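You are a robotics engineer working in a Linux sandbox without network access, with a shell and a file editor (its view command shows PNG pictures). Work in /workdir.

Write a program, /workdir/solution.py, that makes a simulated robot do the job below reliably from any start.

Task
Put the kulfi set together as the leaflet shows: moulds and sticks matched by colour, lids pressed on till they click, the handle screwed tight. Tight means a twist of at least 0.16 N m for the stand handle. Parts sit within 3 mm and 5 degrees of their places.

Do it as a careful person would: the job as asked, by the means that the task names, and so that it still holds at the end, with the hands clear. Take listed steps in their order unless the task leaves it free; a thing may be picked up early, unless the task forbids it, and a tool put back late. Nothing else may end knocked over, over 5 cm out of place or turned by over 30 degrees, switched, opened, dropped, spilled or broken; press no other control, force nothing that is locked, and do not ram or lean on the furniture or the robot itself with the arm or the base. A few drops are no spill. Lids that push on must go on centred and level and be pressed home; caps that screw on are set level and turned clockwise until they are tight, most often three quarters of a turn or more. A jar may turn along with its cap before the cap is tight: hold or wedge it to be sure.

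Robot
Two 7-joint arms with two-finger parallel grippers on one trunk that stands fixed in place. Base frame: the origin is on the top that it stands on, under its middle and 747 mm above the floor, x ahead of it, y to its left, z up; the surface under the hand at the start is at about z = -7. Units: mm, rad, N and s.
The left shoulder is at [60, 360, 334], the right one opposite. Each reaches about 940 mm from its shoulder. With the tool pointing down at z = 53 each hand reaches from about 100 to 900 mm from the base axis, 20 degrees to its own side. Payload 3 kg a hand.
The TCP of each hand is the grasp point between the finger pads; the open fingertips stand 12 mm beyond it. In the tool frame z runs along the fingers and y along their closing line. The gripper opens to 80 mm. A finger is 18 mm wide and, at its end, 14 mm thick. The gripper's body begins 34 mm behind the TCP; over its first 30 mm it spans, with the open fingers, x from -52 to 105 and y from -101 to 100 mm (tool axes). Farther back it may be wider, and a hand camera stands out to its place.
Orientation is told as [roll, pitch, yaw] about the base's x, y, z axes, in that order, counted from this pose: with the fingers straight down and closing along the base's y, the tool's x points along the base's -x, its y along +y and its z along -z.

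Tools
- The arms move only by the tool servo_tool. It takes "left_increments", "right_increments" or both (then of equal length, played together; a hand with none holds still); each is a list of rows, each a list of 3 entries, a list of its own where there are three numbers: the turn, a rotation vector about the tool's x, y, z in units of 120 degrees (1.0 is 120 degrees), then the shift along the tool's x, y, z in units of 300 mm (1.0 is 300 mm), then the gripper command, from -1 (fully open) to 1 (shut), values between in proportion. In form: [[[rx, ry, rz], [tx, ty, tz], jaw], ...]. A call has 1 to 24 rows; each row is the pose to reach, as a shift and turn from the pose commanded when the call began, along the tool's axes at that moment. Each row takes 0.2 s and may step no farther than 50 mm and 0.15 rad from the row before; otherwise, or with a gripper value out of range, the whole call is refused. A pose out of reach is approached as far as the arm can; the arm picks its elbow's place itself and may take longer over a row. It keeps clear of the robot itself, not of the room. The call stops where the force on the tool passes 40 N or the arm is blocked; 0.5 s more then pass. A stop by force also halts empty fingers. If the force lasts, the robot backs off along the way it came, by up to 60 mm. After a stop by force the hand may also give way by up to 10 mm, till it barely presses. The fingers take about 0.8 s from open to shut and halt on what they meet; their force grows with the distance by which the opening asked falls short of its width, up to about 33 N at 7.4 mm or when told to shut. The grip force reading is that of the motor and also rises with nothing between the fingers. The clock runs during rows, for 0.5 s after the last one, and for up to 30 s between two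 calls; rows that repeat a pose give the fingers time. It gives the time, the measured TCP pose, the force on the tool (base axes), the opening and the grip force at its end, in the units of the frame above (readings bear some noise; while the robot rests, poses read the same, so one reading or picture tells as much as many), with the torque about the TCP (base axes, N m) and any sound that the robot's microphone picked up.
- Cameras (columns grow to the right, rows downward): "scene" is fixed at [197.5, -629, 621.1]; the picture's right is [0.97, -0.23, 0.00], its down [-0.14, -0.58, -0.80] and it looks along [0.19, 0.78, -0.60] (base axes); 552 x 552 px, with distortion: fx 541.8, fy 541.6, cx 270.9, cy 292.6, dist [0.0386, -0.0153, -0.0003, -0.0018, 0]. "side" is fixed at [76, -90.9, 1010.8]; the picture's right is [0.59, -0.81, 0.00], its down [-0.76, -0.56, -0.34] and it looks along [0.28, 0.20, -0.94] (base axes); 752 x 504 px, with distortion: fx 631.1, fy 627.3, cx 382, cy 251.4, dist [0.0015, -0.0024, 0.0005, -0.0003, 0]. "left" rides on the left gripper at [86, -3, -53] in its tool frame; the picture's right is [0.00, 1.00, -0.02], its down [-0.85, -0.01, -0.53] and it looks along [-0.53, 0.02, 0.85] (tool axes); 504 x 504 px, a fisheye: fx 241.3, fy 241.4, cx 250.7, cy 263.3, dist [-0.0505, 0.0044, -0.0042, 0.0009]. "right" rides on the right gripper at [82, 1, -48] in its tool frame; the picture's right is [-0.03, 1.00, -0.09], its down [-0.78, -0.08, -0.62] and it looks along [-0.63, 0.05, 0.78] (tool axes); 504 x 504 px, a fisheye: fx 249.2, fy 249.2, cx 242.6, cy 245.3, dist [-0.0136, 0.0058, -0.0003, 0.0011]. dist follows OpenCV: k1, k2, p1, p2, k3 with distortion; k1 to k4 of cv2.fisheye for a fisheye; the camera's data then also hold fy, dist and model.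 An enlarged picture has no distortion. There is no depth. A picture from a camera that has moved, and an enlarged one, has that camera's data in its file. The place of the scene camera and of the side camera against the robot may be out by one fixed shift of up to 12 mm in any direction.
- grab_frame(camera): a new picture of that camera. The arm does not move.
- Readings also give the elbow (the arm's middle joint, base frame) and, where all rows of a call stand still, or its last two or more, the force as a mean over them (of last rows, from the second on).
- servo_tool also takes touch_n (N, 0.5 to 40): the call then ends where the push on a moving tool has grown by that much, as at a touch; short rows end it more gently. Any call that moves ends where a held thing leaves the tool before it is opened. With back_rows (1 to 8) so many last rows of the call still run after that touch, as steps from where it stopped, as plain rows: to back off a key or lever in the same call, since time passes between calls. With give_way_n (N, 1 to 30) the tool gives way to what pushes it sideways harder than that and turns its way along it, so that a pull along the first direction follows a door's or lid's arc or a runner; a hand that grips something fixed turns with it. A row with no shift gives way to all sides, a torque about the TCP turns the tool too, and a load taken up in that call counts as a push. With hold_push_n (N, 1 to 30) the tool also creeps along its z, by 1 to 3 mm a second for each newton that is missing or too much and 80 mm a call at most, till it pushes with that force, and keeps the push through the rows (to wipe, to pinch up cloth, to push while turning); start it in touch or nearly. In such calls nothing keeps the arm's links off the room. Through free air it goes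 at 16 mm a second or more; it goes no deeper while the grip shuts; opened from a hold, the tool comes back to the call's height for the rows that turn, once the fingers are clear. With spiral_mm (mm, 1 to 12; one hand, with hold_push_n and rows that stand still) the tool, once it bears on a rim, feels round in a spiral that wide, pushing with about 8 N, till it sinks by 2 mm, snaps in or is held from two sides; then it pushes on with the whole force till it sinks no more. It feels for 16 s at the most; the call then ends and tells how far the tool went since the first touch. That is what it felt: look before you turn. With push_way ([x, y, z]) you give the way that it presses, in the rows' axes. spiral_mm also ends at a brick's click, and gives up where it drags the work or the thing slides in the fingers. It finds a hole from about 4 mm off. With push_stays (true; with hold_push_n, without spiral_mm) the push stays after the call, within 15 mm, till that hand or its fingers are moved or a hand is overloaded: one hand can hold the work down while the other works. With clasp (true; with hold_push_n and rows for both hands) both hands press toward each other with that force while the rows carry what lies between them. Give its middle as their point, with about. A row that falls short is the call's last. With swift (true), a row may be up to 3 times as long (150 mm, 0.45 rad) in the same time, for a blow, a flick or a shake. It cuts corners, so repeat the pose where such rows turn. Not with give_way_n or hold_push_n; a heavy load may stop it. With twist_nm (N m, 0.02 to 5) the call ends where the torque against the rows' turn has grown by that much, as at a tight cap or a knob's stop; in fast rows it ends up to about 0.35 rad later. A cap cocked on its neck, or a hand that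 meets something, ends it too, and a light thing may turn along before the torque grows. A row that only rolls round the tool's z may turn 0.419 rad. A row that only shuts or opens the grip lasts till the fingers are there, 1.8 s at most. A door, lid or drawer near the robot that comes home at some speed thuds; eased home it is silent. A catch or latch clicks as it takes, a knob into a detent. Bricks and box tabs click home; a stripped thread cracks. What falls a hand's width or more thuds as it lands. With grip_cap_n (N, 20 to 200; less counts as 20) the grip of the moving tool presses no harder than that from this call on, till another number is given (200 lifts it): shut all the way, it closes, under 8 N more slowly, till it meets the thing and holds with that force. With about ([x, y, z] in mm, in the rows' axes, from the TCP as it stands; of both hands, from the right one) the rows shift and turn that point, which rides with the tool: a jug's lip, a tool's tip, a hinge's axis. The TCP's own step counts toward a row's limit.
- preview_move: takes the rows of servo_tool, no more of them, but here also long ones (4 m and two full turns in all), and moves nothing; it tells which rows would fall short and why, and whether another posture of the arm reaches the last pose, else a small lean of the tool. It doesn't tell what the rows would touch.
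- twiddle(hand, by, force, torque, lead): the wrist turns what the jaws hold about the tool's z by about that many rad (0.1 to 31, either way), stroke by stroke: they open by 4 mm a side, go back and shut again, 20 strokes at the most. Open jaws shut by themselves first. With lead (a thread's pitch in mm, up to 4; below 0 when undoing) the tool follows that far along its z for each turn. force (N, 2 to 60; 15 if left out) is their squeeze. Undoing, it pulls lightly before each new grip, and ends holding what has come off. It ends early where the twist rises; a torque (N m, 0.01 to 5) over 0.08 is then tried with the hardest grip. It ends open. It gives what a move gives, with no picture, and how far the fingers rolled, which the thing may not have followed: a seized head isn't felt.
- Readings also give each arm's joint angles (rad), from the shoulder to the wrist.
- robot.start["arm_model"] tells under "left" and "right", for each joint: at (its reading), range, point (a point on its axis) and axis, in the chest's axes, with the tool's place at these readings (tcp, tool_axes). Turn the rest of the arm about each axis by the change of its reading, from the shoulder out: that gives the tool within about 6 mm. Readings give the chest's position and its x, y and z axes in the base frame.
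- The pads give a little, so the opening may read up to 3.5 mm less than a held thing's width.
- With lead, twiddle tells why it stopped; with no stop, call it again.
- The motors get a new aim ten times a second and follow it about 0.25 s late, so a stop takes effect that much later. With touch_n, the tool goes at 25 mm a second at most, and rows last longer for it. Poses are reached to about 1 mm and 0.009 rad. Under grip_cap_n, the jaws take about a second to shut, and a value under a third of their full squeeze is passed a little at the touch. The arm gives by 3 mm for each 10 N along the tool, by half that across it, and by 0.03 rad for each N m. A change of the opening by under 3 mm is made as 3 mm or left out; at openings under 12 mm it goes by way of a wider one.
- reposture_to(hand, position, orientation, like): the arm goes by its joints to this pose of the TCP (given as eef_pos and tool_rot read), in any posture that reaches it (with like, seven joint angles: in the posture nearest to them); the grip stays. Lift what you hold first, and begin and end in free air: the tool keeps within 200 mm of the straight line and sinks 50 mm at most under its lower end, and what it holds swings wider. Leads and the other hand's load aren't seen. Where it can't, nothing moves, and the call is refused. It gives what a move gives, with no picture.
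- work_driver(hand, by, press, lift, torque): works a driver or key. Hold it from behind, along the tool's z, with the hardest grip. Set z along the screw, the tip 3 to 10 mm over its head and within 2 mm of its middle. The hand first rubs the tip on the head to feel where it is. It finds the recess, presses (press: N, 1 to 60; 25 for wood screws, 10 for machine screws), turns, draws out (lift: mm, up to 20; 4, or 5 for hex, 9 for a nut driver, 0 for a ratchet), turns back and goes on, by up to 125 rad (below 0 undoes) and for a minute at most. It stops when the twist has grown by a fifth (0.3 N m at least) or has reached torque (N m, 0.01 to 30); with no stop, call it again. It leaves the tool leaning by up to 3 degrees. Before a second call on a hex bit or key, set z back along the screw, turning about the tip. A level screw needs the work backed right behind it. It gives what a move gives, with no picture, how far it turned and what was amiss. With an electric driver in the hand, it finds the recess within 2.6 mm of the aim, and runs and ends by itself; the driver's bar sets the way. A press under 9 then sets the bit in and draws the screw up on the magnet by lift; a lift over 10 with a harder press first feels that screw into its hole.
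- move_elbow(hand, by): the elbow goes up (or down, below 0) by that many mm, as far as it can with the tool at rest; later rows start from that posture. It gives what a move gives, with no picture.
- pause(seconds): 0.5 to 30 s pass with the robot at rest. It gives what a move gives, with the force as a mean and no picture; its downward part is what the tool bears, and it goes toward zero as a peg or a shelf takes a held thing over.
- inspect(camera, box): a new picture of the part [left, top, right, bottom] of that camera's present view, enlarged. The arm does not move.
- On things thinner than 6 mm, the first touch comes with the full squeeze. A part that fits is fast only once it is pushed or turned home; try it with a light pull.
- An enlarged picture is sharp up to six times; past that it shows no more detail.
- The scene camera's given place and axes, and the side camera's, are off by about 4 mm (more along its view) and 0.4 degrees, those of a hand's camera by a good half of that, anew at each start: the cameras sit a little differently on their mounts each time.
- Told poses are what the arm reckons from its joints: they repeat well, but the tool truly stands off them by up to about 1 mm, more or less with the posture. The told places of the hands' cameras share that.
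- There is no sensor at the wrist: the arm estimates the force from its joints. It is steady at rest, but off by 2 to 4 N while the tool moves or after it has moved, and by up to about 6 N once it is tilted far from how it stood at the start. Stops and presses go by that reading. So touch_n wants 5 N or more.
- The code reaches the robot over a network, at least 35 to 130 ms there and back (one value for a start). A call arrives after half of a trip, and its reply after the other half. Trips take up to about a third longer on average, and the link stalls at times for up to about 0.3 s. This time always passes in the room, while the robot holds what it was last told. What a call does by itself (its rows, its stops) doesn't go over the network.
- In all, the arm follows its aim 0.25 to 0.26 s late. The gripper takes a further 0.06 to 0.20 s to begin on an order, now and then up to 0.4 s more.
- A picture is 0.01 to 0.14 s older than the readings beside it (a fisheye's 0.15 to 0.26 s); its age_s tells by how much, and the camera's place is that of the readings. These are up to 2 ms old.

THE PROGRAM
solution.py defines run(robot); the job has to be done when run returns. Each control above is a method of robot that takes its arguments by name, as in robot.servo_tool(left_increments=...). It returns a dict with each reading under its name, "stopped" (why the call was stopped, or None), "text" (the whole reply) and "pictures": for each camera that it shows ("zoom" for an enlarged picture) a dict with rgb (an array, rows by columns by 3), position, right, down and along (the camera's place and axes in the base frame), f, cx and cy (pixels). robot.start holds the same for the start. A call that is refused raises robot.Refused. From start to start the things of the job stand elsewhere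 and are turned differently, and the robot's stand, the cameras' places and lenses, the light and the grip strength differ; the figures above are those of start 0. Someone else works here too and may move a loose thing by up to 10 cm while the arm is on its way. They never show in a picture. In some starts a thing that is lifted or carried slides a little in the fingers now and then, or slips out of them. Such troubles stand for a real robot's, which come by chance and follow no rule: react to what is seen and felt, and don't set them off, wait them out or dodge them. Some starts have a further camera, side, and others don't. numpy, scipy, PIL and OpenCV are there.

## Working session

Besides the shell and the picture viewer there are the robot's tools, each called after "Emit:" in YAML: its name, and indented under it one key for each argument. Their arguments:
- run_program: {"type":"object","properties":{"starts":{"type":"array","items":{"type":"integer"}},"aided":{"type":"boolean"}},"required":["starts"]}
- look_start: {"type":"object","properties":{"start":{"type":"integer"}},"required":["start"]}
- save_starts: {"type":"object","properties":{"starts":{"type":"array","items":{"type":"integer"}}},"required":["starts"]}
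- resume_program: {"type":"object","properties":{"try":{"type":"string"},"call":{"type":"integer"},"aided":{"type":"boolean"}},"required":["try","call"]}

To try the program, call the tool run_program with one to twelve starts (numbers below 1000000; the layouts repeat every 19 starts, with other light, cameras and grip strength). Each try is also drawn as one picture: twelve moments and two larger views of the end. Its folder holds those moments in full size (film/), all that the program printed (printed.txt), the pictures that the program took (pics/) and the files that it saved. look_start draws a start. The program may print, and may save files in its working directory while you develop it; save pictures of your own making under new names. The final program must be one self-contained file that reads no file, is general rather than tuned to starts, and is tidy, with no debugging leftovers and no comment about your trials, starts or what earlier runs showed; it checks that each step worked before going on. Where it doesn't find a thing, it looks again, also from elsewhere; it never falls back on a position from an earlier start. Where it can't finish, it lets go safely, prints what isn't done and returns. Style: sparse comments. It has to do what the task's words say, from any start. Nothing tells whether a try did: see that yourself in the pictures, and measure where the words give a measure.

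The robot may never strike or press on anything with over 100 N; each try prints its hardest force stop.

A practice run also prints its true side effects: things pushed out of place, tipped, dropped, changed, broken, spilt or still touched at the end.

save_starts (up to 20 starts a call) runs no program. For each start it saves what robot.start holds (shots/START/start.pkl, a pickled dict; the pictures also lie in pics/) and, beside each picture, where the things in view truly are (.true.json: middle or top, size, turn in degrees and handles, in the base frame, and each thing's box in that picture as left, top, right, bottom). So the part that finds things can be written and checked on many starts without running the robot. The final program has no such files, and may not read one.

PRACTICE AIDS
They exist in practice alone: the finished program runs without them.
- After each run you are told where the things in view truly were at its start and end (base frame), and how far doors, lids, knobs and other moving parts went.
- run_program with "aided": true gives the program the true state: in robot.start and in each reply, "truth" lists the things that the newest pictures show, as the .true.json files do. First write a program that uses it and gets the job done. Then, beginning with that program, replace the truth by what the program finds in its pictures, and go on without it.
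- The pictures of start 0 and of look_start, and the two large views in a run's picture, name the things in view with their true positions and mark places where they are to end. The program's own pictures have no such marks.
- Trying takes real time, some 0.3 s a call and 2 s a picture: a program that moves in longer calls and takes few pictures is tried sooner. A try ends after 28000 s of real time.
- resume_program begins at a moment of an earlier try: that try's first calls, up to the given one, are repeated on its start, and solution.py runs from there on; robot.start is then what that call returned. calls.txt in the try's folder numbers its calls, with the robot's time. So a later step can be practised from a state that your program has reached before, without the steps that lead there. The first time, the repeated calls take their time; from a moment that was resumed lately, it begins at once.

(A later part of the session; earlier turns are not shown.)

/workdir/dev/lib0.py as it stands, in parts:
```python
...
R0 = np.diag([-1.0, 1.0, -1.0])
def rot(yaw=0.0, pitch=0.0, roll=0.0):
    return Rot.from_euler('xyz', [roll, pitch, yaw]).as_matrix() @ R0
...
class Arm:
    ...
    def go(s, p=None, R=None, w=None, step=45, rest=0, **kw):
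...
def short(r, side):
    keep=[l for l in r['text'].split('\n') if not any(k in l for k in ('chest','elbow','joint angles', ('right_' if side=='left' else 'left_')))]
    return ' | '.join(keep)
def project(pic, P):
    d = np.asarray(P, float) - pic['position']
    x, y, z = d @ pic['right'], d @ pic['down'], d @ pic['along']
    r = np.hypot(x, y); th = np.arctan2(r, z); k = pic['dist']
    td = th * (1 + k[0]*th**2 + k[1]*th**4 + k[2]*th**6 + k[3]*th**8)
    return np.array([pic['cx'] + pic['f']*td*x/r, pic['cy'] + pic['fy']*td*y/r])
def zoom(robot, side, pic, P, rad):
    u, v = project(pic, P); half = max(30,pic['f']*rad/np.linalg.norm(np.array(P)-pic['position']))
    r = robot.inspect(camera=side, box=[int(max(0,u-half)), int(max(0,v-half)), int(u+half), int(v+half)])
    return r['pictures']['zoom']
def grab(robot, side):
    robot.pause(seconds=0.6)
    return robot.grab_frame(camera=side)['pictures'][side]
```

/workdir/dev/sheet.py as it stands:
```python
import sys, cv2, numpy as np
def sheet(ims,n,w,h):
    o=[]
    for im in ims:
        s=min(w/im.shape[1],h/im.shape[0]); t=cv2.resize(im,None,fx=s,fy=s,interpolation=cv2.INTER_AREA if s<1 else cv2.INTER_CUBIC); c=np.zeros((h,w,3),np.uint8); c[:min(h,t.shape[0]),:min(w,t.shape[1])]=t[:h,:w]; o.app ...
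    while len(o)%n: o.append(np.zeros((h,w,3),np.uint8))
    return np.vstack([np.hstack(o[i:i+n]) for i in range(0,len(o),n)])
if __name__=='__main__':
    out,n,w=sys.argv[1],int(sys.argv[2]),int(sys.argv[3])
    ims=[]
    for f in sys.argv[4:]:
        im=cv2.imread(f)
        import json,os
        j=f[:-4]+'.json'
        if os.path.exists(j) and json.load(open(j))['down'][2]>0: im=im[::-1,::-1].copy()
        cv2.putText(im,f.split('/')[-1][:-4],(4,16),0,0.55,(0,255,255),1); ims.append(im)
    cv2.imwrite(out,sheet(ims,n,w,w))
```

View /workdir/my/a.png

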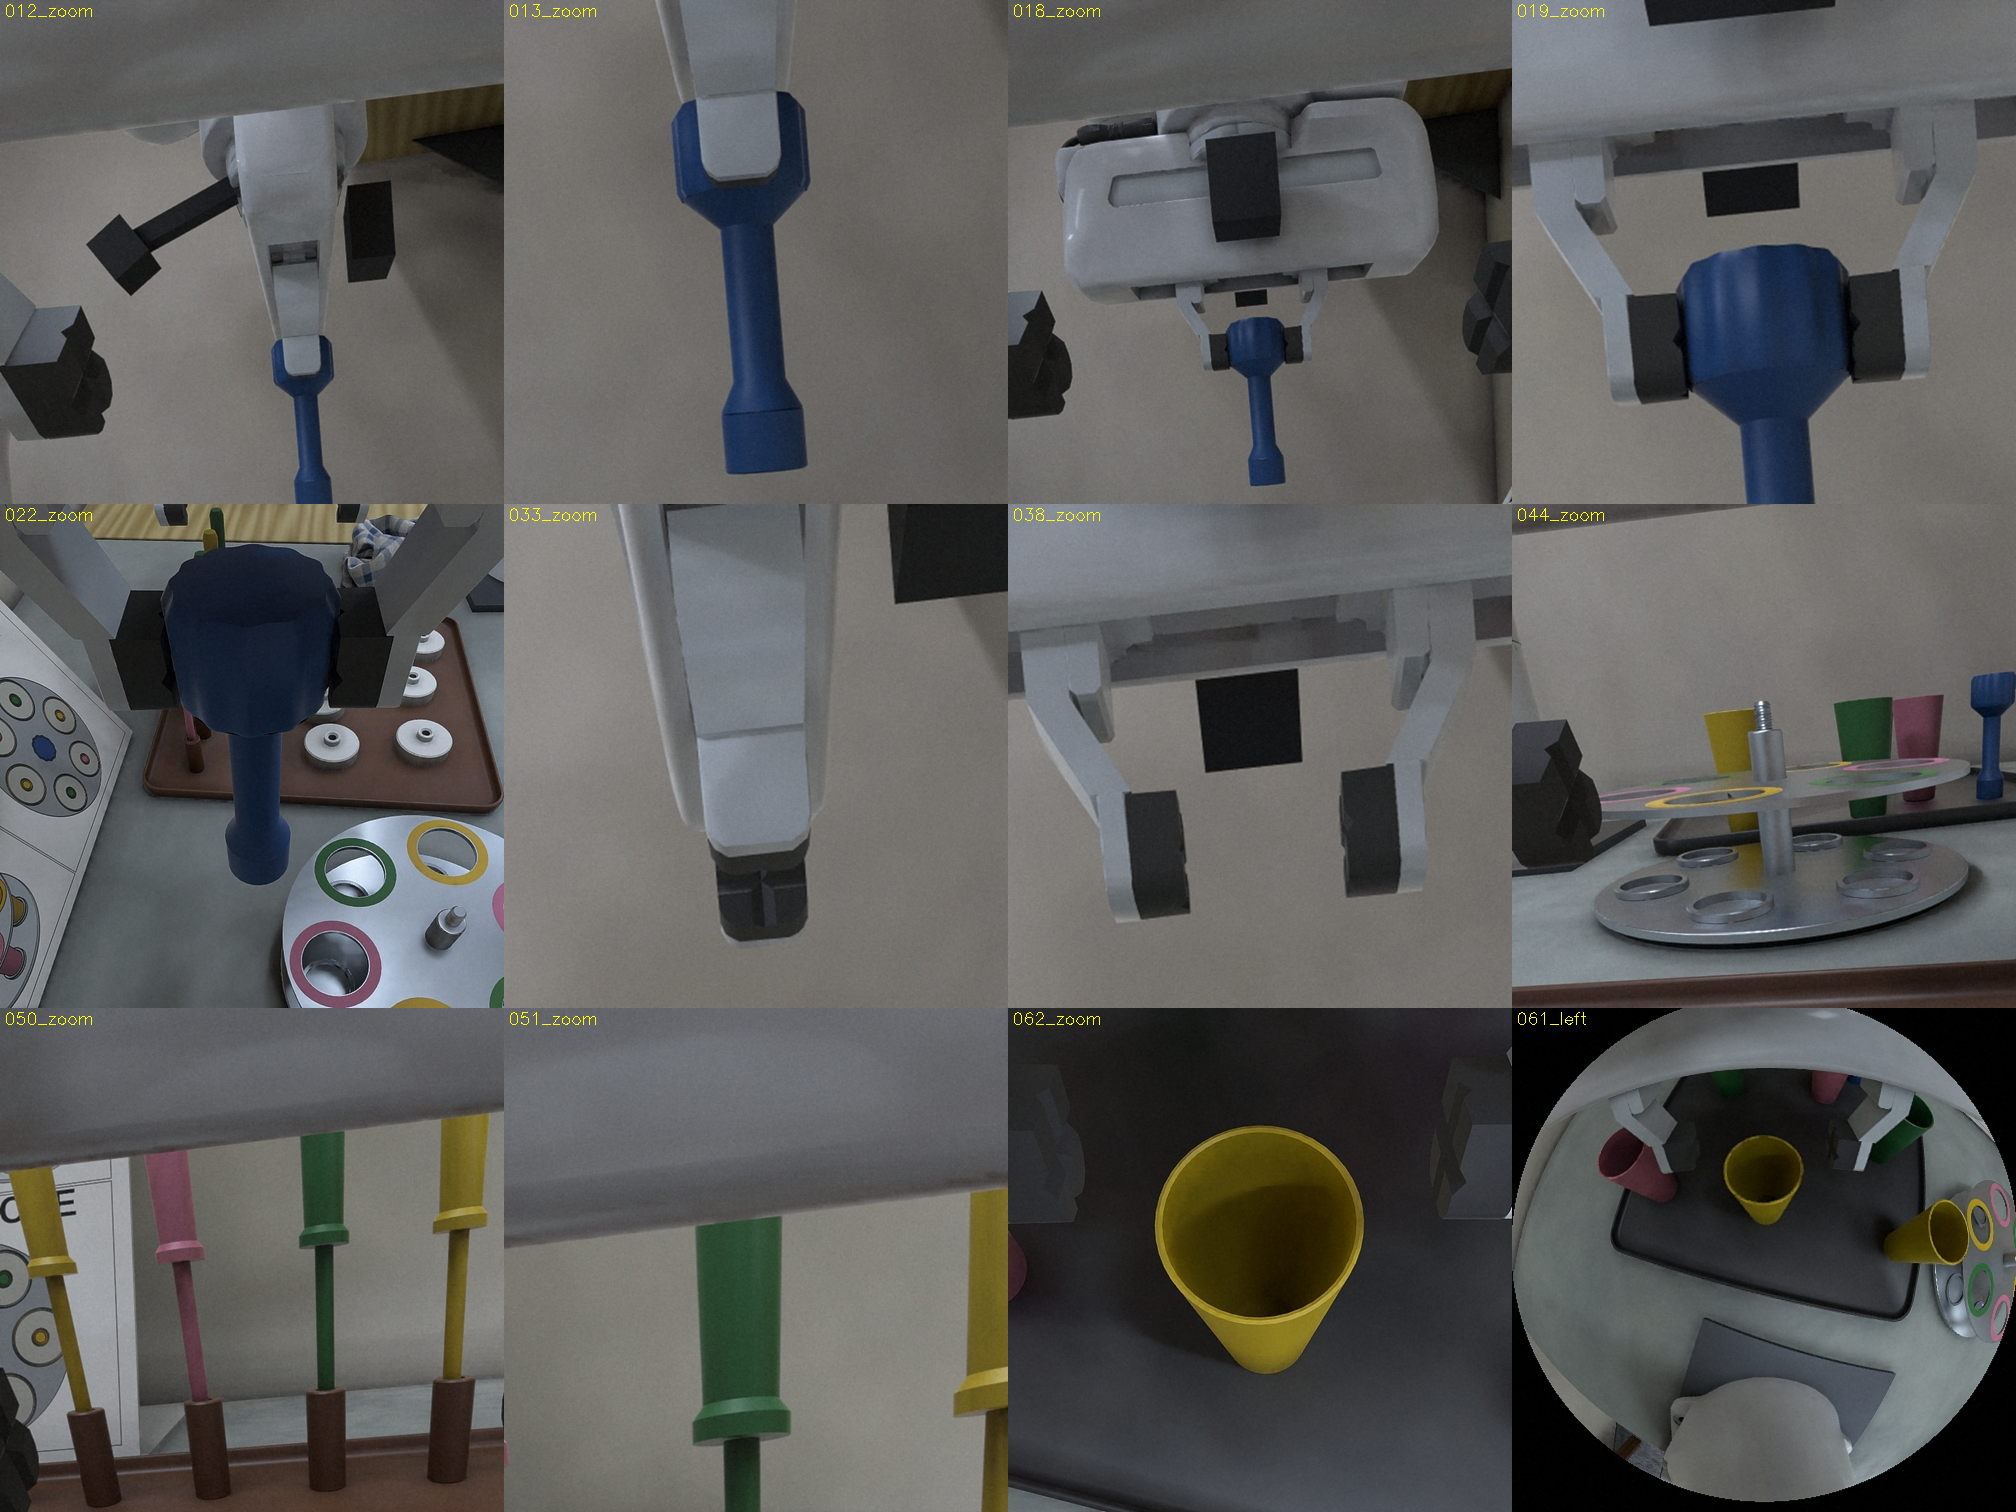

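```bash
cd /workdir && cat > dev/t2.py <<'EOF'
import sys; sys.path.insert(0,'dev')
from lib0 import *
np.set_printoptions(suppress=True,precision=2,linewidth=200)
for i in range(19):
    s=pickle.load(open(f'shots/{i}/start.pkl','rb')); o=''
    for side in('left','right'):
        p=s['pictures'][side]; R=Rot.from_euler('xyz',s[side+'_tool_rot']).as_matrix()@R0
        a=R.T@p['along']
        o+=f" {side} {np.round(R.T@(p['position']-s[side+'_eef_pos']))} ang {np.degrees(np.arctan2(-a[0],a[2])):.0f} right {R.T@p['right']} f {p['f']} {p['model']} {p['rgb'].shape[:2]}"
    print(i,o)
EOF
python3 dev/t2.py
cat > dev/rect.py <<'EOF'
import cv2, json, numpy as np
def load(f):
    j=json.load(open(f[:-4]+'.json')); 
    for k in('position','right','down','along','dist'): 
        if k in j: j[k]=np.array(j[k],float)
    j['rgb']=cv2.imread(f)[...,::-1].copy(); return j
def rect(pic,o,eu,ev,ur,vr,ppm,grid,gain=1.0):
    U,V=np.meshgrid(np.arange(ur[0],ur[1],1/ppm),np.arange(vr[1],vr[0],-1/ppm))
    P=np.array(o,float)+U[...,None]*np.array(eu,float)+V[...,None]*np.array(ev,float)-pic['position']
    z=P@pic['along']; u=pic['cx']+pic['f']*(P@pic['right'])/z; v=pic['cy']+pic['f']*(P@pic['down'])/z
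    im=cv2.remap(pic['rgb'][...,::-1].copy(),u.astype('f4'),v.astype('f4'),cv2.INTER_CUBIC)
    im=np.clip(im*gain,0,255).astype('u1')
    ov=im.copy()
    for a in range(int(np.ceil(ur[0]/grid))*grid,ur[1],grid):
        x=int(round((a-ur[0])*ppm)); cv2.line(ov,(x,0),(x,9999),(0,0,255),1)
    for b in range(int(np.ceil(vr[0]/grid))*grid,vr[1],grid):
        y=int(round((vr[1]-b)*ppm)); cv2.line(ov,(0,y),(9999,y),(0,0,255),1)
    im=cv2.addWeighted(im,0.7,ov,0.3,0)
    for a in range(int(np.ceil(ur[0]/grid))*grid,ur[1],grid): cv2.putText(im,str(a),(int((a-ur[0])*ppm)-8,12),0,0.35,(0,255,255),1)
    for b in range(int(np.ceil(vr[0]/grid))*grid,vr[1],grid): cv2.putText(im,str(b),(0,int((vr[1]-b)*ppm)+4),0,0.35,(0,255,255),1)
    return im
def hcat(ims):
    h=max(i.shape[0] for i in ims); return np.hstack([np.pad(i,((0,h-i.shape[0]),(0,4),(0,0))) for i in ims])
def vcat(ims):
    w=max(i.shape[1] for i in ims); return np.vstack([np.pad(i,((0,4),(0,w-i.shape[1]),(0,0))) for i in ims])
EOF
python3 - <<'EOF'
import sys; sys.path.insert(0,'/workdir/dev')
from rect import *
P='/workdir/runs/003_start0/pics/'
X,Z=[1,0,0],[0,0,1]
a=rect(load(P+'012_zoom.png'),[399.5,189.2,230.1],X,Z,(-120,70),(-20,130),4,10,1.5)
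b=rect(load(P+'018_zoom.png'),[399.5,189.2,230.1],X,Z,(-115,115),(-20,130),4,10,1.5)
c=rect(load(P+'013_zoom.png'),[399.5,189.2,230.1],X,Z,(-25,25),(-90,20),7,5,1.5)
d=rect(load(P+'038_zoom.png'),[399.5,189.2,270],X,Z,(-50,50),(-20,45),7,5,1.5)
e=rect(load(P+'018_zoom.png'),[399.5,189.2-52,230.1],X,Z,(-40,40),(30,110),4,10,1.5)
f=rect(load(P+'044_zoom.png'),[300,173,-7],X,Z,(-10,100),(-10,95),6,5,1.5)
cv2.imwrite('/workdir/my/a.png',vcat([hcat([a,b]),hcat([c,vcat([d,e]),f])]))
EOF
```

```text
0  left [ 85.  -4. -54.] ang 32 right [ 0.    1.   -0.02] f 241.3 fisheye (504, 504) right [ 83.   1. -48.] ang 39 right [-0.03  1.   -0.09] f 249.2 fisheye (504, 504)
1  left [ 83.   4. -52.] ang 33 right [ 0.03  1.   -0.02] f 260.0 fisheye (504, 504) right [ 86.  -3. -51.] ang 39 right [0.09 0.99 0.05] f 239.2 fisheye (504, 504)
2  left [ 88.  -4. -53.] ang 38 right [0.09 1.   0.04] f 244.0 fisheye (504, 504) right [ 89.  -2. -48.] ang 34 right [-0.03  1.   -0.  ] f 229.4 fisheye (504, 504)
3  left [ 91.   3. -54.] ang 31 right [-0.07  1.   -0.06] f 224.3 fisheye (504, 504) right [ 91.   4. -49.] ang 36 right [ 0.06  1.   -0.03] f 261.2 fisheye (504, 504)
4  left [ 92.  -4. -53.] ang 34 right [0.03 1.   0.01] f 229.9 fisheye (504, 504) right [ 88.   0. -49.] ang 32 right [0.05 1.   0.01] f 223.2 fisheye (504, 504)
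5  left [ 85.  -5. -49.] ang 37 right [-0.01  1.   -0.09] f 246.8 fisheye (504, 504) right [ 90.  -3. -51.] ang 30 right [ 0.06  1.   -0.  ] f 236.7 fisheye (504, 504)
6  left [ 86.  -1. -54.] ang 38 right [-0.09  0.99 -0.04] f 247.2 fisheye (504, 504) right [ 88.  -4. -54.] ang 37 right [0.1  0.99 0.  ] f 246.3 fisheye (504, 504)
7  left [ 86.  -0. -53.] ang 33 right [-0.03  1.   -0.07] f 234.9 fisheye (504, 504) right [ 92.  -4. -49.] ang 34 right [-0.04  1.    0.04] f 220.6 fisheye (504, 504)
8  left [ 84.   4. -50.] ang 32 right [-0.02  1.    0.05] f 232.4 fisheye (504, 504) right [ 88.  -1. -49.] ang 38 right [-0.04  1.   -0.01] f 231.7 fisheye (504, 504)
9  left [ 88.   5. -49.] ang 34 right [0.   1.   0.04] f 222.3 fisheye (504, 504) right [ 95.  -4. -53.] ang 36 right [ 0.    1.   -0.04] f 240.5 fisheye (504, 504)
10  left [ 88.  -5. -49.] ang 30 right [-0.05  1.    0.04] f 246.8 fisheye (504, 504) right [ 88.   0. -53.] ang 32 right [0.03 1.   0.02] f 251.0 fisheye (504, 504)
11  left [ 85.   5. -50.] ang 35 right [-0.    1.   -0.07] f 242.9 fisheye (504, 504) right [ 93.  -0. -52.] ang 34 right [ 0.07  1.   -0.01] f 249.4 fisheye (504, 504)
12  left [ 85.  -3. -50.] ang 37 right [0.04 0.99 0.1 ] f 218.2 fisheye (504, 504) right [ 94.   6. -51.] ang 31 right [-0.07  1.   -0.02] f 252.5 fisheye (504, 504)
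13  left [ 90.  -3. -53.] ang 37 right [-0.03  1.   -0.02] f 230.1 fisheye (504, 504) right [ 90.  -5. -54.] ang 33 right [ 0.11  0.99 -0.01] f 230.5 fisheye (504, 504)
14  left [ 87.   5. -51.] ang 34 right [0.03 1.   0.01] f 241.8 fisheye (504, 504) right [ 85.  -4. -48.] ang 32 right [-0.05  1.    0.  ] f 225.8 fisheye (504, 504)
15  left [ 85.  -4. -55.] ang 31 right [-0.06  1.   -0.06] f 245.2 fisheye (504, 504) right [ 94.   3. -51.] ang 35 right [0.02 1.   0.04] f 227.2 fisheye (504, 504)
16  left [ 86.   1. -51.] ang 38 right [-0.03  1.    0.03] f 253.4 fisheye (504, 504) right [ 89.  -5. -48.] ang 33 right [-0.08  1.    0.03] f 251.1 fisheye (504, 504)
17  left [ 89.  -1. -53.] ang 30 right [ 0.05  1.   -0.03] f 238.1 fisheye (504, 504) right [ 92.   1. -49.] ang 35 right [-0.07  0.99 -0.08] f 218.0 fisheye (504, 504)
18  left [ 82.   2. -51.] ang 30 right [-0.11  0.99 -0.03] f 247.3 fisheye (504, 504) right [ 86.  -4. -52.] ang 31 right [-0.04  1.   -0.08] f 260.4 fisheye (504, 504)
```

View /workdir/my/a.png

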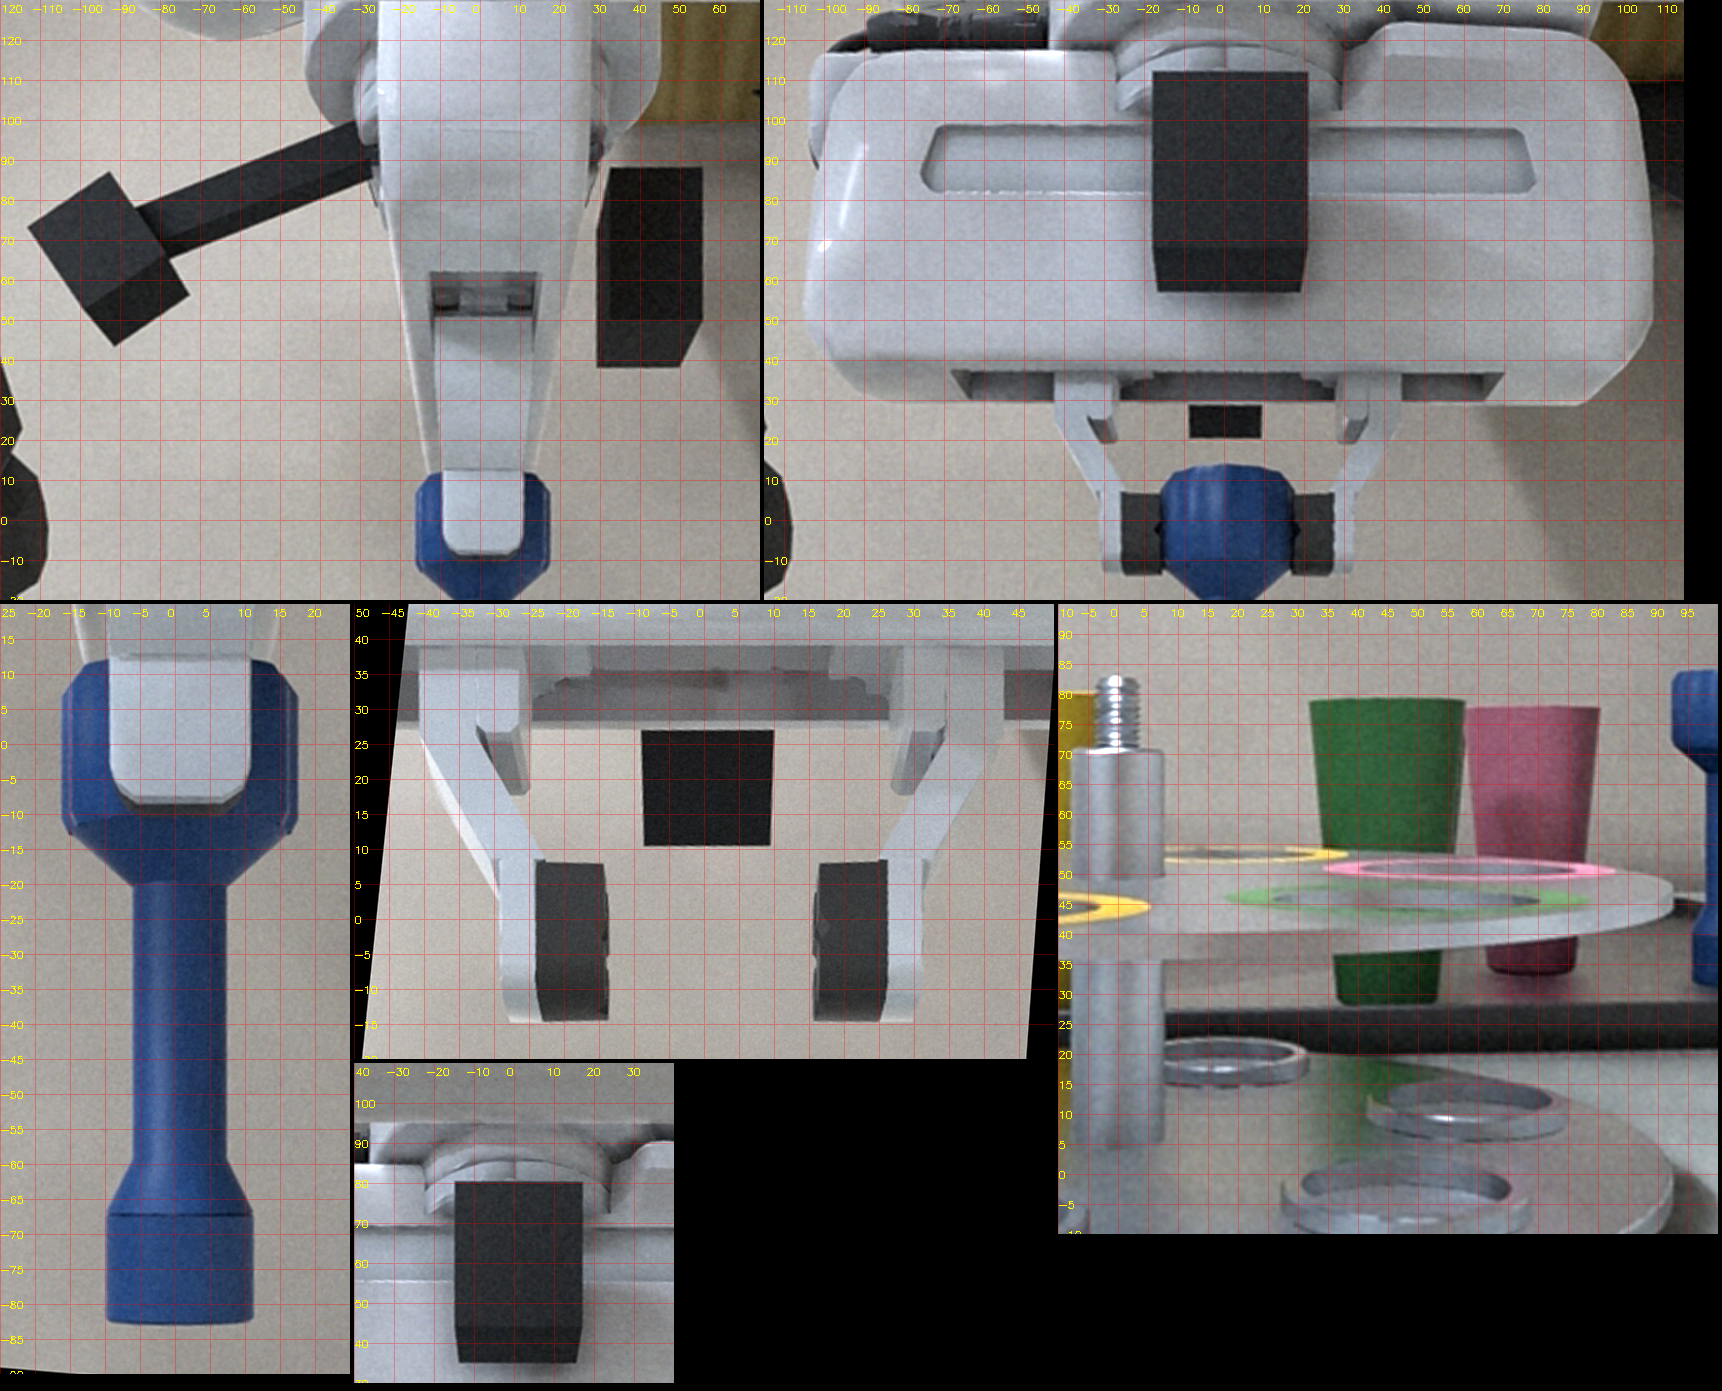

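```bash
cd /workdir
cat dev/lib0.py > solution.py; cat >> solution.py <<'EOF'
def run(robot):
    t0=time.time()
    L, R = Arm(robot, 'left'), Arm(robot, 'right')
    L.go([465, 389, 260]); L.go([465, 389, 77], w=55)
    r=L.go(w=0)
    L.go([465, 389, 200]); r=L.go([400, 190, 200]); r=L.go([300,173,200]); r=L.go([300,173,164],rest=4); print(short(r,'left'),r['left_joint angles'])
    r=L.go([300,173,148],step=1,touch_n=6); print(short(r,'left'))
    r=L.go(rest=3,hold_push_n=8,spiral_mm=3); print(short(r,'left'))
    r=R.go([320,-60,260], rot(np.pi/2,-0.5));r=R.go([320,-10,80], rot(np.pi/2,-0.5))
    pic=grab(robot,'right'); zoom(robot,'right',pic,[300,173,70],35)
    print(time.time()-t0)
    for k in range(3):
        r=robot.twiddle(hand='left',by=6.3,force=20,torque=0.25,lead=1.25); print(short(r,'left'))
        zoom(robot,'right',pic,[300,173,70],35); print(time.time()-t0)
        print([t for t in robot.grab_frame(camera='right')['truth'] if 'stand' in t['name']])
EOF
```

```text
(no output)
```

Emit:
run_program:
  starts: [0]
  aided: true

```text
start 0: the program ran to its end; ended at 103 s after 23 calls; force stops 0; side effects: the hand isn't clear of kulfi handle; picture: runs/004_start0/film.png
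truly, at the start (base frame, mm): kulfi stand middle [300.0, 173.0, 35.0], turned -106.0 degrees; yellow kulfi mould middle [272.0, 309.0, 38.0], turned -29.0 degrees; yellow kulfi stick middle [455.0, -49.0, 53.0], turned -94.0 degrees; green kulfi mould middle [385.0, 516.0, 38.0], turned 75.0 degrees; green kulfi stick middle [451.0, -135.0, 53.0], turned -94.0 degrees; pink kulfi mould middle [252.0, 530.0, 38.0], turned -145.0 degrees; pink kulfi stick middle [459.0, -8.0, 53.0], turned -94.0 degrees; yellow kulfi mould middle [263.0, 432.0, 38.0], turned -12.0 degrees; yellow kulfi stick middle [448.0, -175.0, 53.0], turned -94.0 degrees; green kulfi mould middle [361.0, 348.0, 38.0], turned -81.0 degrees; green kulfi stick middle [445.0, -219.0, 53.0], turned -94.0 degrees; pink kulfi mould middle [412.0, 418.0, 38.0], turned 82.0 degrees; pink kulfi stick middle [454.0, -91.0, 53.0], turned -94.0 degrees; stand handle middle [465.0, 389.0, 43.0], turned 29.0 degrees; mould lid middle [347.0, -88.0, 5.0], turned -54.0 degrees; mould lid middle [260.0, -33.0, 5.0], turned -8.0 degrees
truly, at the end (base frame, mm): kulfi stand middle [299.0, 172.0, 35.0], turned -107.0 degrees; yellow kulfi mould middle [272.0, 309.0, 38.0], turned -29.0 degrees; yellow kulfi stick middle [455.0, -49.0, 53.0], turned -94.0 degrees; green kulfi mould middle [385.0, 516.0, 38.0], turned 75.0 degrees; green kulfi stick middle [451.0, -135.0, 53.0], turned -94.0 degrees; pink kulfi mould middle [252.0, 530.0, 38.0], turned -145.0 degrees; pink kulfi stick middle [459.0, -8.0, 53.0], turned -94.0 degrees; yellow kulfi mould middle [263.0, 432.0, 38.0], turned -12.0 degrees; yellow kulfi stick middle [448.0, -175.0, 53.0], turned -94.0 degrees; green kulfi mould middle [361.0, 348.0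, 38.0], turned -81.0 degrees; green kulfi stick middle [445.0, -219.0, 53.0], turned -94.0 degrees; pink kulfi mould middle [412.0, 418.0, 38.0], turned 82.0 degrees; pink kulfi stick middle [454.0, -91.0, 53.0], turned -94.0 degrees; stand handle middle [299.0, 172.0, 113.0], turned 25.0 degrees; mould lid middle [347.0, -88.0, 5.0], turned -54.0 degrees; mould lid middle [260.0, -33.0, 5.0], turned -8.0 degrees
allow a turn about the tool's z of: [4.887, -2.094] | stopped in row 16 (left hand): the force on the tool changed by as much as was asked; the commanded pose now lies on the row's line, as far along as the tool got
time: 19.0 | left_eef_pos: [299.6, 173.0, 150.3] | left_tool_rot: [-0.003, -0.005, -0.002] | left_contact_force: [-0.1, 0.0, 1.6] | left_mean force: [-1.78, -0.29, 6.37] | left_moment: [0.15, 0.13, 0.09] | left_width: 32.9 | left_gripper_force: 32.8 | left joints allow a turn about the tool's z of: [4.887, -2.094] | the left tool went since the first touch: [-0.1, 0.4, 0.0] | stopped in row 4 (left hand): it sank and bears again, or is held from two sides; the commanded pose is now the measured one
31.267298221588135
time: 45.0 | left_eef_pos: [299.3, 173.1, 148.7] | left_tool_rot: [0.005, -0.002, 3.126] | left_contact_force: [-0.4, -1.2, 0.2] | left_mean force: [-0.37, -1.18, 0.27] | left_moment: [0.11, 0.05, 0.03] | left_width: 50.8 | left_gripper_force: 0.2 | fingers rolled: 6.301 | strokes: 3
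53.67095422744751
[{'name': 'kulfi stand', 'centre': [299.0, 173.0, 35.0], 'size': [178.0, 178.0, 84.0], 'yaw': -106.0, 'tilt': 0, 'foot_top_z': [-7.0, 77.0]}, {'name': 'stand handle', 'centre': [299.0, 173.0, 115.0], 'size': [33.0, 33.0, 92.0], 'yaw': 28.0, 'tilt': 0, 'foot_top_z': [69.0, 161.0]}]
time: 73.9 | left_eef_pos: [299.6, 172.7, 146.7] | left_tool_rot: [0.009, -0.004, 3.103] | left_contact_force: [1.5, -0.4, -0.5] | left_mean force: [1.49, -0.72, -0.44] | left_moment: [0.12, 0.26, -0.02] | left_width: 50.8 | left_gripper_force: 0.0 | fingers rolled: 6.301 | strokes: 3
86.87833499908447
[{'name': 'kulfi stand', 'centre': [300.0, 173.0, 35.0], 'size': [178.0, 178.0, 84.0], 'yaw': -106.0, 'tilt': 0, 'foot_top_z': [-7.0, 77.0]}, {'name': 'stand handle', 'centre': [300.0, 173.0, 114.0], 'size': [33.0, 33.0, 92.0], 'yaw': 26.0, 'tilt': 0, 'foot_top_z': [68.0, 160.0]}]
time: 102.8 | left_eef_pos: [299.3, 172.5, 145.3] | left_tool_rot: [0.012, -0.014, 3.08] | left_contact_force: [-1.1, -0.8, -1.8] | left_mean force: [-0.59, -0.74, -1.85] | left_moment: [0.13, -0.03, -0.05] | left_width: 50.8 | left_gripper_force: 0.1 | fingers rolled: 6.301 | strokes: 3
116.44197940826416
[{'name': 'kulfi stand', 'centre': [299.0, 172.0, 35.0], 'size': [178.0, 178.0, 84.0], 'yaw': -107.0, 'tilt': 0, 'foot_top_z': [-7.0, 77.0]}, {'name': 'stand handle', 'centre': [299.0, 172.0, 113.0], 'size': [33.0, 33.0, 92.0], 'yaw': 25.0, 'tilt': 0, 'foot_top_z': [67.0, 159.0]}]
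```

```bash
cd /workdir; head -3 runs/004_start0/printed.txt | cut -c1-420; P=runs/004_start0/pics; python3 dev/sheet.py my/a.png 4 350 $P/*zoom.png
cat dev/lib0.py > solution.py; cat >> solution.py <<'EOF'
def run(robot):
    t0=time.time()
    for k in range(3):
        r=robot.twiddle(hand='left',by=25,force=20,torque=0.25,lead=1.0); print(short(r,'left'))
        print([t for t in robot.grab_frame(camera='right')['truth'] if 'stand' in t['name']], time.time()-t0)
        if r['fingers rolled']<24: break
    pic=grab(robot,'right'); zoom(robot,'right',pic,[300,173,70],35)
EOF
```

```text
time: 10.7 | left_eef_pos: [300.6, 172.1, 164.4] | left_tool_rot: [-0.002, -0.002, 0.0] | left_contact_force: [1.1, -0.8, -0.8] | left_mean force: [1.0, -0.94, -1.02] | left_moment: [-0.01, 0.16, 0.0] | left_width: 32.9 | left_gripper_force: 32.8 | left joints allow a turn about the tool's z of: [5.061, -2.094] [0.433, -0.433, 0.297, 3.011, 0.236, 0.559, 0.504]
time: 14.4 | left_eef_pos: [299.7, 172.7, 150.4] | left_tool_rot: [-0.003, -0.003, 0.0] | left_contact_force: [-1.8, -0.4, -0.2] | left_moment: [0.22, 0.06, -0.02] | left_width: 32.9 | left_gripper_force: 32.7 | left joints allow a turn about the tool's z of: [4.887, -2.094] | stopped in row 16 (left hand): the force on the tool changed by as much as was asked; the commanded pose now lies on the row's line, as far al
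time: 19.0 | left_eef_pos: [299.6, 173.0, 150.3] | left_tool_rot: [-0.003, -0.005, -0.002] | left_contact_force: [-0.1, 0.0, 1.6] | left_mean force: [-1.78, -0.29, 6.37] | left_moment: [0.15, 0.13, 0.09] | left_width: 32.9 | left_gripper_force: 32.8 | left joints allow a turn about the tool's z of: [4.887, -2.094] | the left tool went since the first touch: [-0.1, 0.4, 0.0] | stopped in row 4 (left hand): it sank and
```

View /workdir/my/a.png

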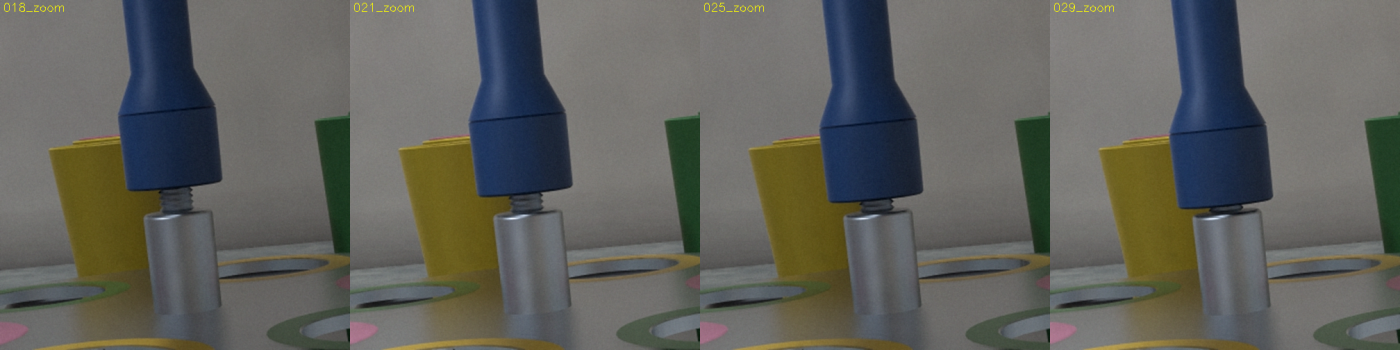

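Emit:
resume_program:
  try: "runs/004_start0"
  call: 21
  aided: true

```text
start 0: the program ran to its end; ended at 153 s after 5 calls; force stops 0; side effects: the hand isn't clear of kulfi handle; picture: runs/005_start0/film.png
truly, at the start (base frame, mm): kulfi stand middle [300.0, 173.0, 35.0], turned -106.0 degrees; yellow kulfi mould middle [272.0, 309.0, 38.0], turned -29.0 degrees; yellow kulfi stick middle [455.0, -49.0, 53.0], turned -94.0 degrees; green kulfi mould middle [385.0, 516.0, 38.0], turned 75.0 degrees; green kulfi stick middle [451.0, -135.0, 53.0], turned -94.0 degrees; pink kulfi mould middle [252.0, 530.0, 38.0], turned -145.0 degrees; pink kulfi stick middle [459.0, -8.0, 53.0], turned -94.0 degrees; yellow kulfi mould middle [263.0, 432.0, 38.0], turned -12.0 degrees; yellow kulfi stick middle [448.0, -175.0, 53.0], turned -94.0 degrees; green kulfi mould middle [361.0, 348.0, 38.0], turned -81.0 degrees; green kulfi stick middle [445.0, -219.0, 53.0], turned -94.0 degrees; pink kulfi mould middle [412.0, 418.0, 38.0], turned 82.0 degrees; pink kulfi stick middle [454.0, -91.0, 53.0], turned -94.0 degrees; stand handle middle [465.0, 389.0, 43.0], turned 29.0 degrees; mould lid middle [347.0, -88.0, 5.0], turned -54.0 degrees; mould lid middle [260.0, -33.0, 5.0], turned -8.0 degrees
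truly, at the end (base frame, mm): kulfi stand middle [299.0, 173.0, 35.0], turned -107.0 degrees; yellow kulfi mould middle [272.0, 309.0, 38.0], turned -29.0 degrees; yellow kulfi stick middle [455.0, -49.0, 53.0], turned -94.0 degrees; green kulfi mould middle [385.0, 516.0, 38.0], turned 75.0 degrees; green kulfi stick middle [451.0, -135.0, 53.0], turned -94.0 degrees; pink kulfi mould middle [252.0, 530.0, 38.0], turned -145.0 degrees; pink kulfi stick middle [459.0, -8.0, 53.0], turned -94.0 degrees; yellow kulfi mould middle [263.0, 432.0, 38.0], turned -12.0 degrees; yellow kulfi stick middle [448.0, -175.0, 53.0], turned -94.0 degrees; green kulfi mould middle [361.0, 348.0, 38.0], turned -81.0 degrees; green kulfi stick middle [445.0, -219.0, 53.0], turned -94.0 degrees; pink kulfi mould middle [412.0, 418.0, 38.0], turned 82.0 degrees; pink kulfi stick middle [454.0, -91.0, 53.0], turned -94.0 degrees; stand handle middle [299.0, 173.0, 111.0], turned -100.0 degrees; mould lid middle [347.0, -88.0, 5.0], turned -54.0 degrees; mould lid middle [260.0, -33.0, 5.0], turned -8.0 degrees
time: 151.4 | left_eef_pos: [299.2, 172.2, 143.1] | left_tool_rot: [-0.016, -0.004, -1.232] | left_contact_force: [2.1, -2.1, 0.3] | left_mean force: [2.01, -1.99, 0.33] | left_moment: [0.19, 0.27, -0.05] | left_width: 50.8 | left_gripper_force: 0.0 | fingers rolled: 8.186 | strokes: 5 | stopped: the twist at the wrist rose to the torque asked for
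[{'name': 'kulfi stand', 'centre': [299.0, 173.0, 35.0], 'size': [178.0, 178.0, 84.0], 'yaw': -107.0, 'tilt': 0, 'foot_top_z': [-7.0, 77.0]}, {'name': 'stand handle', 'centre': [299.0, 173.0, 111.0], 'size': [33.0, 33.0, 92.0], 'yaw': -100.0, 'tilt': 0, 'foot_top_z': [65.0, 157.0]}] 57.13779902458191
```

```bash
cd /workdir && cat runs/005_start0/calls.txt | tail -6; cat dev/lib0.py > solution.py; cat >> solution.py <<'EOF'
def tr(robot):
    return [(t['centre'],t['yaw']) for t in robot.grab_frame(camera='right')['truth'] if 'stand' in t['name']]
def run(robot):
    L = Arm(robot, 'left')
    r=L.go(rest=4); print(r['left_moment'])
    r=L.go(w=0,rest=8); print(r['left_moment'],r['left_width'],r['left_gripper_force'])
    for k in range(16):
        r=L.go(R=L.R@Rot.from_rotvec([0,0,0.03 if k<10 else 0.08]).as_matrix(),rest=3)
        print(k,r['left_tool_rot'][2],r['left_moment'],r['left_width'],tr(robot),[ (k,v) for k,v in r.items() if 'sound' in k or 'heard' in k])
    r=L.go(w=50,rest=6); print(r['left_moment'],tr(robot))
EOF
```

```text
21 102.8 s twiddle
22 151.4 s twiddle
23 151.4 s grab_frame
24 152.6 s pause
25 152.6 s grab_frame
26 152.7 s inspect
```

Emit:
resume_program:
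  try: "runs/005_start0"
  call: 22
  aided: true

```text
start 0: the program ran to its end; ended at 181 s after 36 calls; force stops 0; side effects: the hand isn't clear of kulfi handle; picture: runs/006_start0/film.png
truly, at the start (base frame, mm): kulfi stand middle [300.0, 173.0, 35.0], turned -106.0 degrees; yellow kulfi mould middle [272.0, 309.0, 38.0], turned -29.0 degrees; yellow kulfi stick middle [455.0, -49.0, 53.0], turned -94.0 degrees; green kulfi mould middle [385.0, 516.0, 38.0], turned 75.0 degrees; green kulfi stick middle [451.0, -135.0, 53.0], turned -94.0 degrees; pink kulfi mould middle [252.0, 530.0, 38.0], turned -145.0 degrees; pink kulfi stick middle [459.0, -8.0, 53.0], turned -94.0 degrees; yellow kulfi mould middle [263.0, 432.0, 38.0], turned -12.0 degrees; yellow kulfi stick middle [448.0, -175.0, 53.0], turned -94.0 degrees; green kulfi mould middle [361.0, 348.0, 38.0], turned -81.0 degrees; green kulfi stick middle [445.0, -219.0, 53.0], turned -94.0 degrees; pink kulfi mould middle [412.0, 418.0, 38.0], turned 82.0 degrees; pink kulfi stick middle [454.0, -91.0, 53.0], turned -94.0 degrees; stand handle middle [465.0, 389.0, 43.0], turned 29.0 degrees; mould lid middle [347.0, -88.0, 5.0], turned -54.0 degrees; mould lid middle [260.0, -33.0, 5.0], turned -8.0 degrees
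truly, at the end (base frame, mm): kulfi stand middle [301.0, 176.0, 35.0], turned -130.0 degrees; yellow kulfi mould middle [272.0, 309.0, 38.0], turned -29.0 degrees; yellow kulfi stick middle [455.0, -49.0, 53.0], turned -94.0 degrees; green kulfi mould middle [385.0, 516.0, 38.0], turned 75.0 degrees; green kulfi stick middle [451.0, -135.0, 53.0], turned -94.0 degrees; pink kulfi mould middle [252.0, 530.0, 38.0], turned -145.0 degrees; pink kulfi stick middle [459.0, -8.0, 53.0], turned -94.0 degrees; yellow kulfi mould middle [263.0, 432.0, 38.0], turned -12.0 degrees; yellow kulfi stick middle [448.0, -175.0, 53.0], turned -94.0 degrees; green kulfi mould middle [361.0, 348.0, 38.0], turned -81.0 degrees; green kulfi stick middle [445.0, -219.0, 53.0], turned -94.0 degrees; pink kulfi mould middle [412.0, 418.0, 38.0], turned 82.0 degrees; pink kulfi stick middle [454.0, -91.0, 53.0], turned -94.0 degrees; stand handle middle [301.0, 176.0, 111.0], turned -129.0 degrees; mould lid middle [347.0, -88.0, 5.0], turned -54.0 degrees; mould lid middle [260.0, -33.0, 5.0], turned -8.0 degrees
[0.18, 0.27, -0.05]
[0.18, 0.25, -0.06] 32.9 32.9
0 -1.257 [0.03, 0.0, 0.38] 32.9 [([299.0, 173.0, 35.0], -107.0), ([299.0, 173.0, 111.0], -101.0)] []
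1 -1.281 [-0.08, -0.05, 0.2] 32.9 [([299.0, 173.0, 35.0], -107.0), ([299.0, 173.0, 111.0], -103.0)] []
2 -1.314 [0.12, 0.08, 0.22] 32.9 [([299.0, 173.0, 35.0], -107.0), ([299.0, 173.0, 111.0], -105.0)] []
3 -1.339 [0.14, 0.02, 0.27] 32.9 [([299.0, 173.0, 35.0], -107.0), ([299.0, 173.0, 111.0], -106.0)] []
4 -1.37 [-0.01, 0.01, 0.61] 32.9 [([299.0, 173.0, 35.0], -109.0), ([299.0, 173.0, 111.0], -107.0)] []
5 -1.403 [-0.15, 0.09, 0.45] 32.9 [([299.0, 173.0, 35.0], -110.0), ([299.0, 173.0, 111.0], -109.0)] []
6 -1.426 [-0.1, 0.23, 0.4] 32.9 [([299.0, 173.0, 35.0], -111.0), ([299.0, 173.0, 111.0], -110.0)] []
7 -1.459 [0.18, 0.19, 0.42] 32.9 [([299.0, 173.0, 35.0], -113.0), ([299.0, 173.0, 111.0], -111.0)] []
8 -1.489 [0.17, 0.14, 0.4] 32.9 [([299.0, 173.0, 35.0], -114.0), ([299.0, 173.0, 111.0], -113.0)] []
9 -1.522 [-0.05, 0.18, 0.2] 32.9 [([299.0, 173.0, 35.0], -116.0), ([299.0, 173.0, 111.0], -114.0)] []
10 -1.6 [0.25, 0.14, 0.38] 32.5 [([299.0, 173.0, 35.0], -119.0), ([299.0, 173.0, 111.0], -117.0)] []
11 -1.677 [0.29, 0.13, 0.38] 32.5 [([299.0, 174.0, 35.0], -120.0), ([299.0, 174.0, 111.0], -119.0)] []
12 -1.759 [0.0, -0.08, 0.41] 32.2 [([299.0, 174.0, 35.0], -121.0), ([299.0, 174.0, 111.0], -120.0)] []
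13 -1.853 [0.27, -0.16, 0.06] 31.6 [([299.0, 175.0, 35.0], -123.0), ([299.0, 175.0, 111.0], -121.0)] []
14 -1.92 [0.11, 0.1, 0.4] 31.6 [([301.0, 176.0, 35.0], -126.0), ([301.0, 176.0, 111.0], -125.0)] []
15 -1.997 [0.17, 0.2, 0.43] 31.9 [([301.0, 176.0, 35.0], -130.0), ([301.0, 176.0, 111.0], -129.0)] []
[0.04, 0.19, 0.03] [([301.0, 176.0, 35.0], -130.0), ([301.0, 176.0, 111.0], -129.0)]
```

```bash
cd /workdir
python3 - <<'EOF'
import sys; sys.path.insert(0,'/workdir/dev')
from rect import *
P='/workdir/runs/002_start0/pics/';Q='/workdir/runs/003_start0/pics/'
X,Y,Z=np.eye(3)
a=rect(load(P+'009_zoom.png'),[300,173,42.5],X,Y,(-100,100),(-100,100),3.5,10,1.5)
b=rect(load(P+'018_zoom.png'),[347,-88,13.6],X,Y,(-30,30),(-30,30),9,5,1.5)
c=rect(load(Q+'050_zoom.png'),[451,-135,-4],Y,Z,(-20,20),(-10,120),6,5,1.5)
d=rect(load(Q+'051_zoom.png'),[451,-135,-4],Y,Z,(-12,12),(55,110),14,5,1.5)
cv2.imwrite('/workdir/my/a.png',hcat([a,b,c,d]))
EOF
```

```text
(no output)
```

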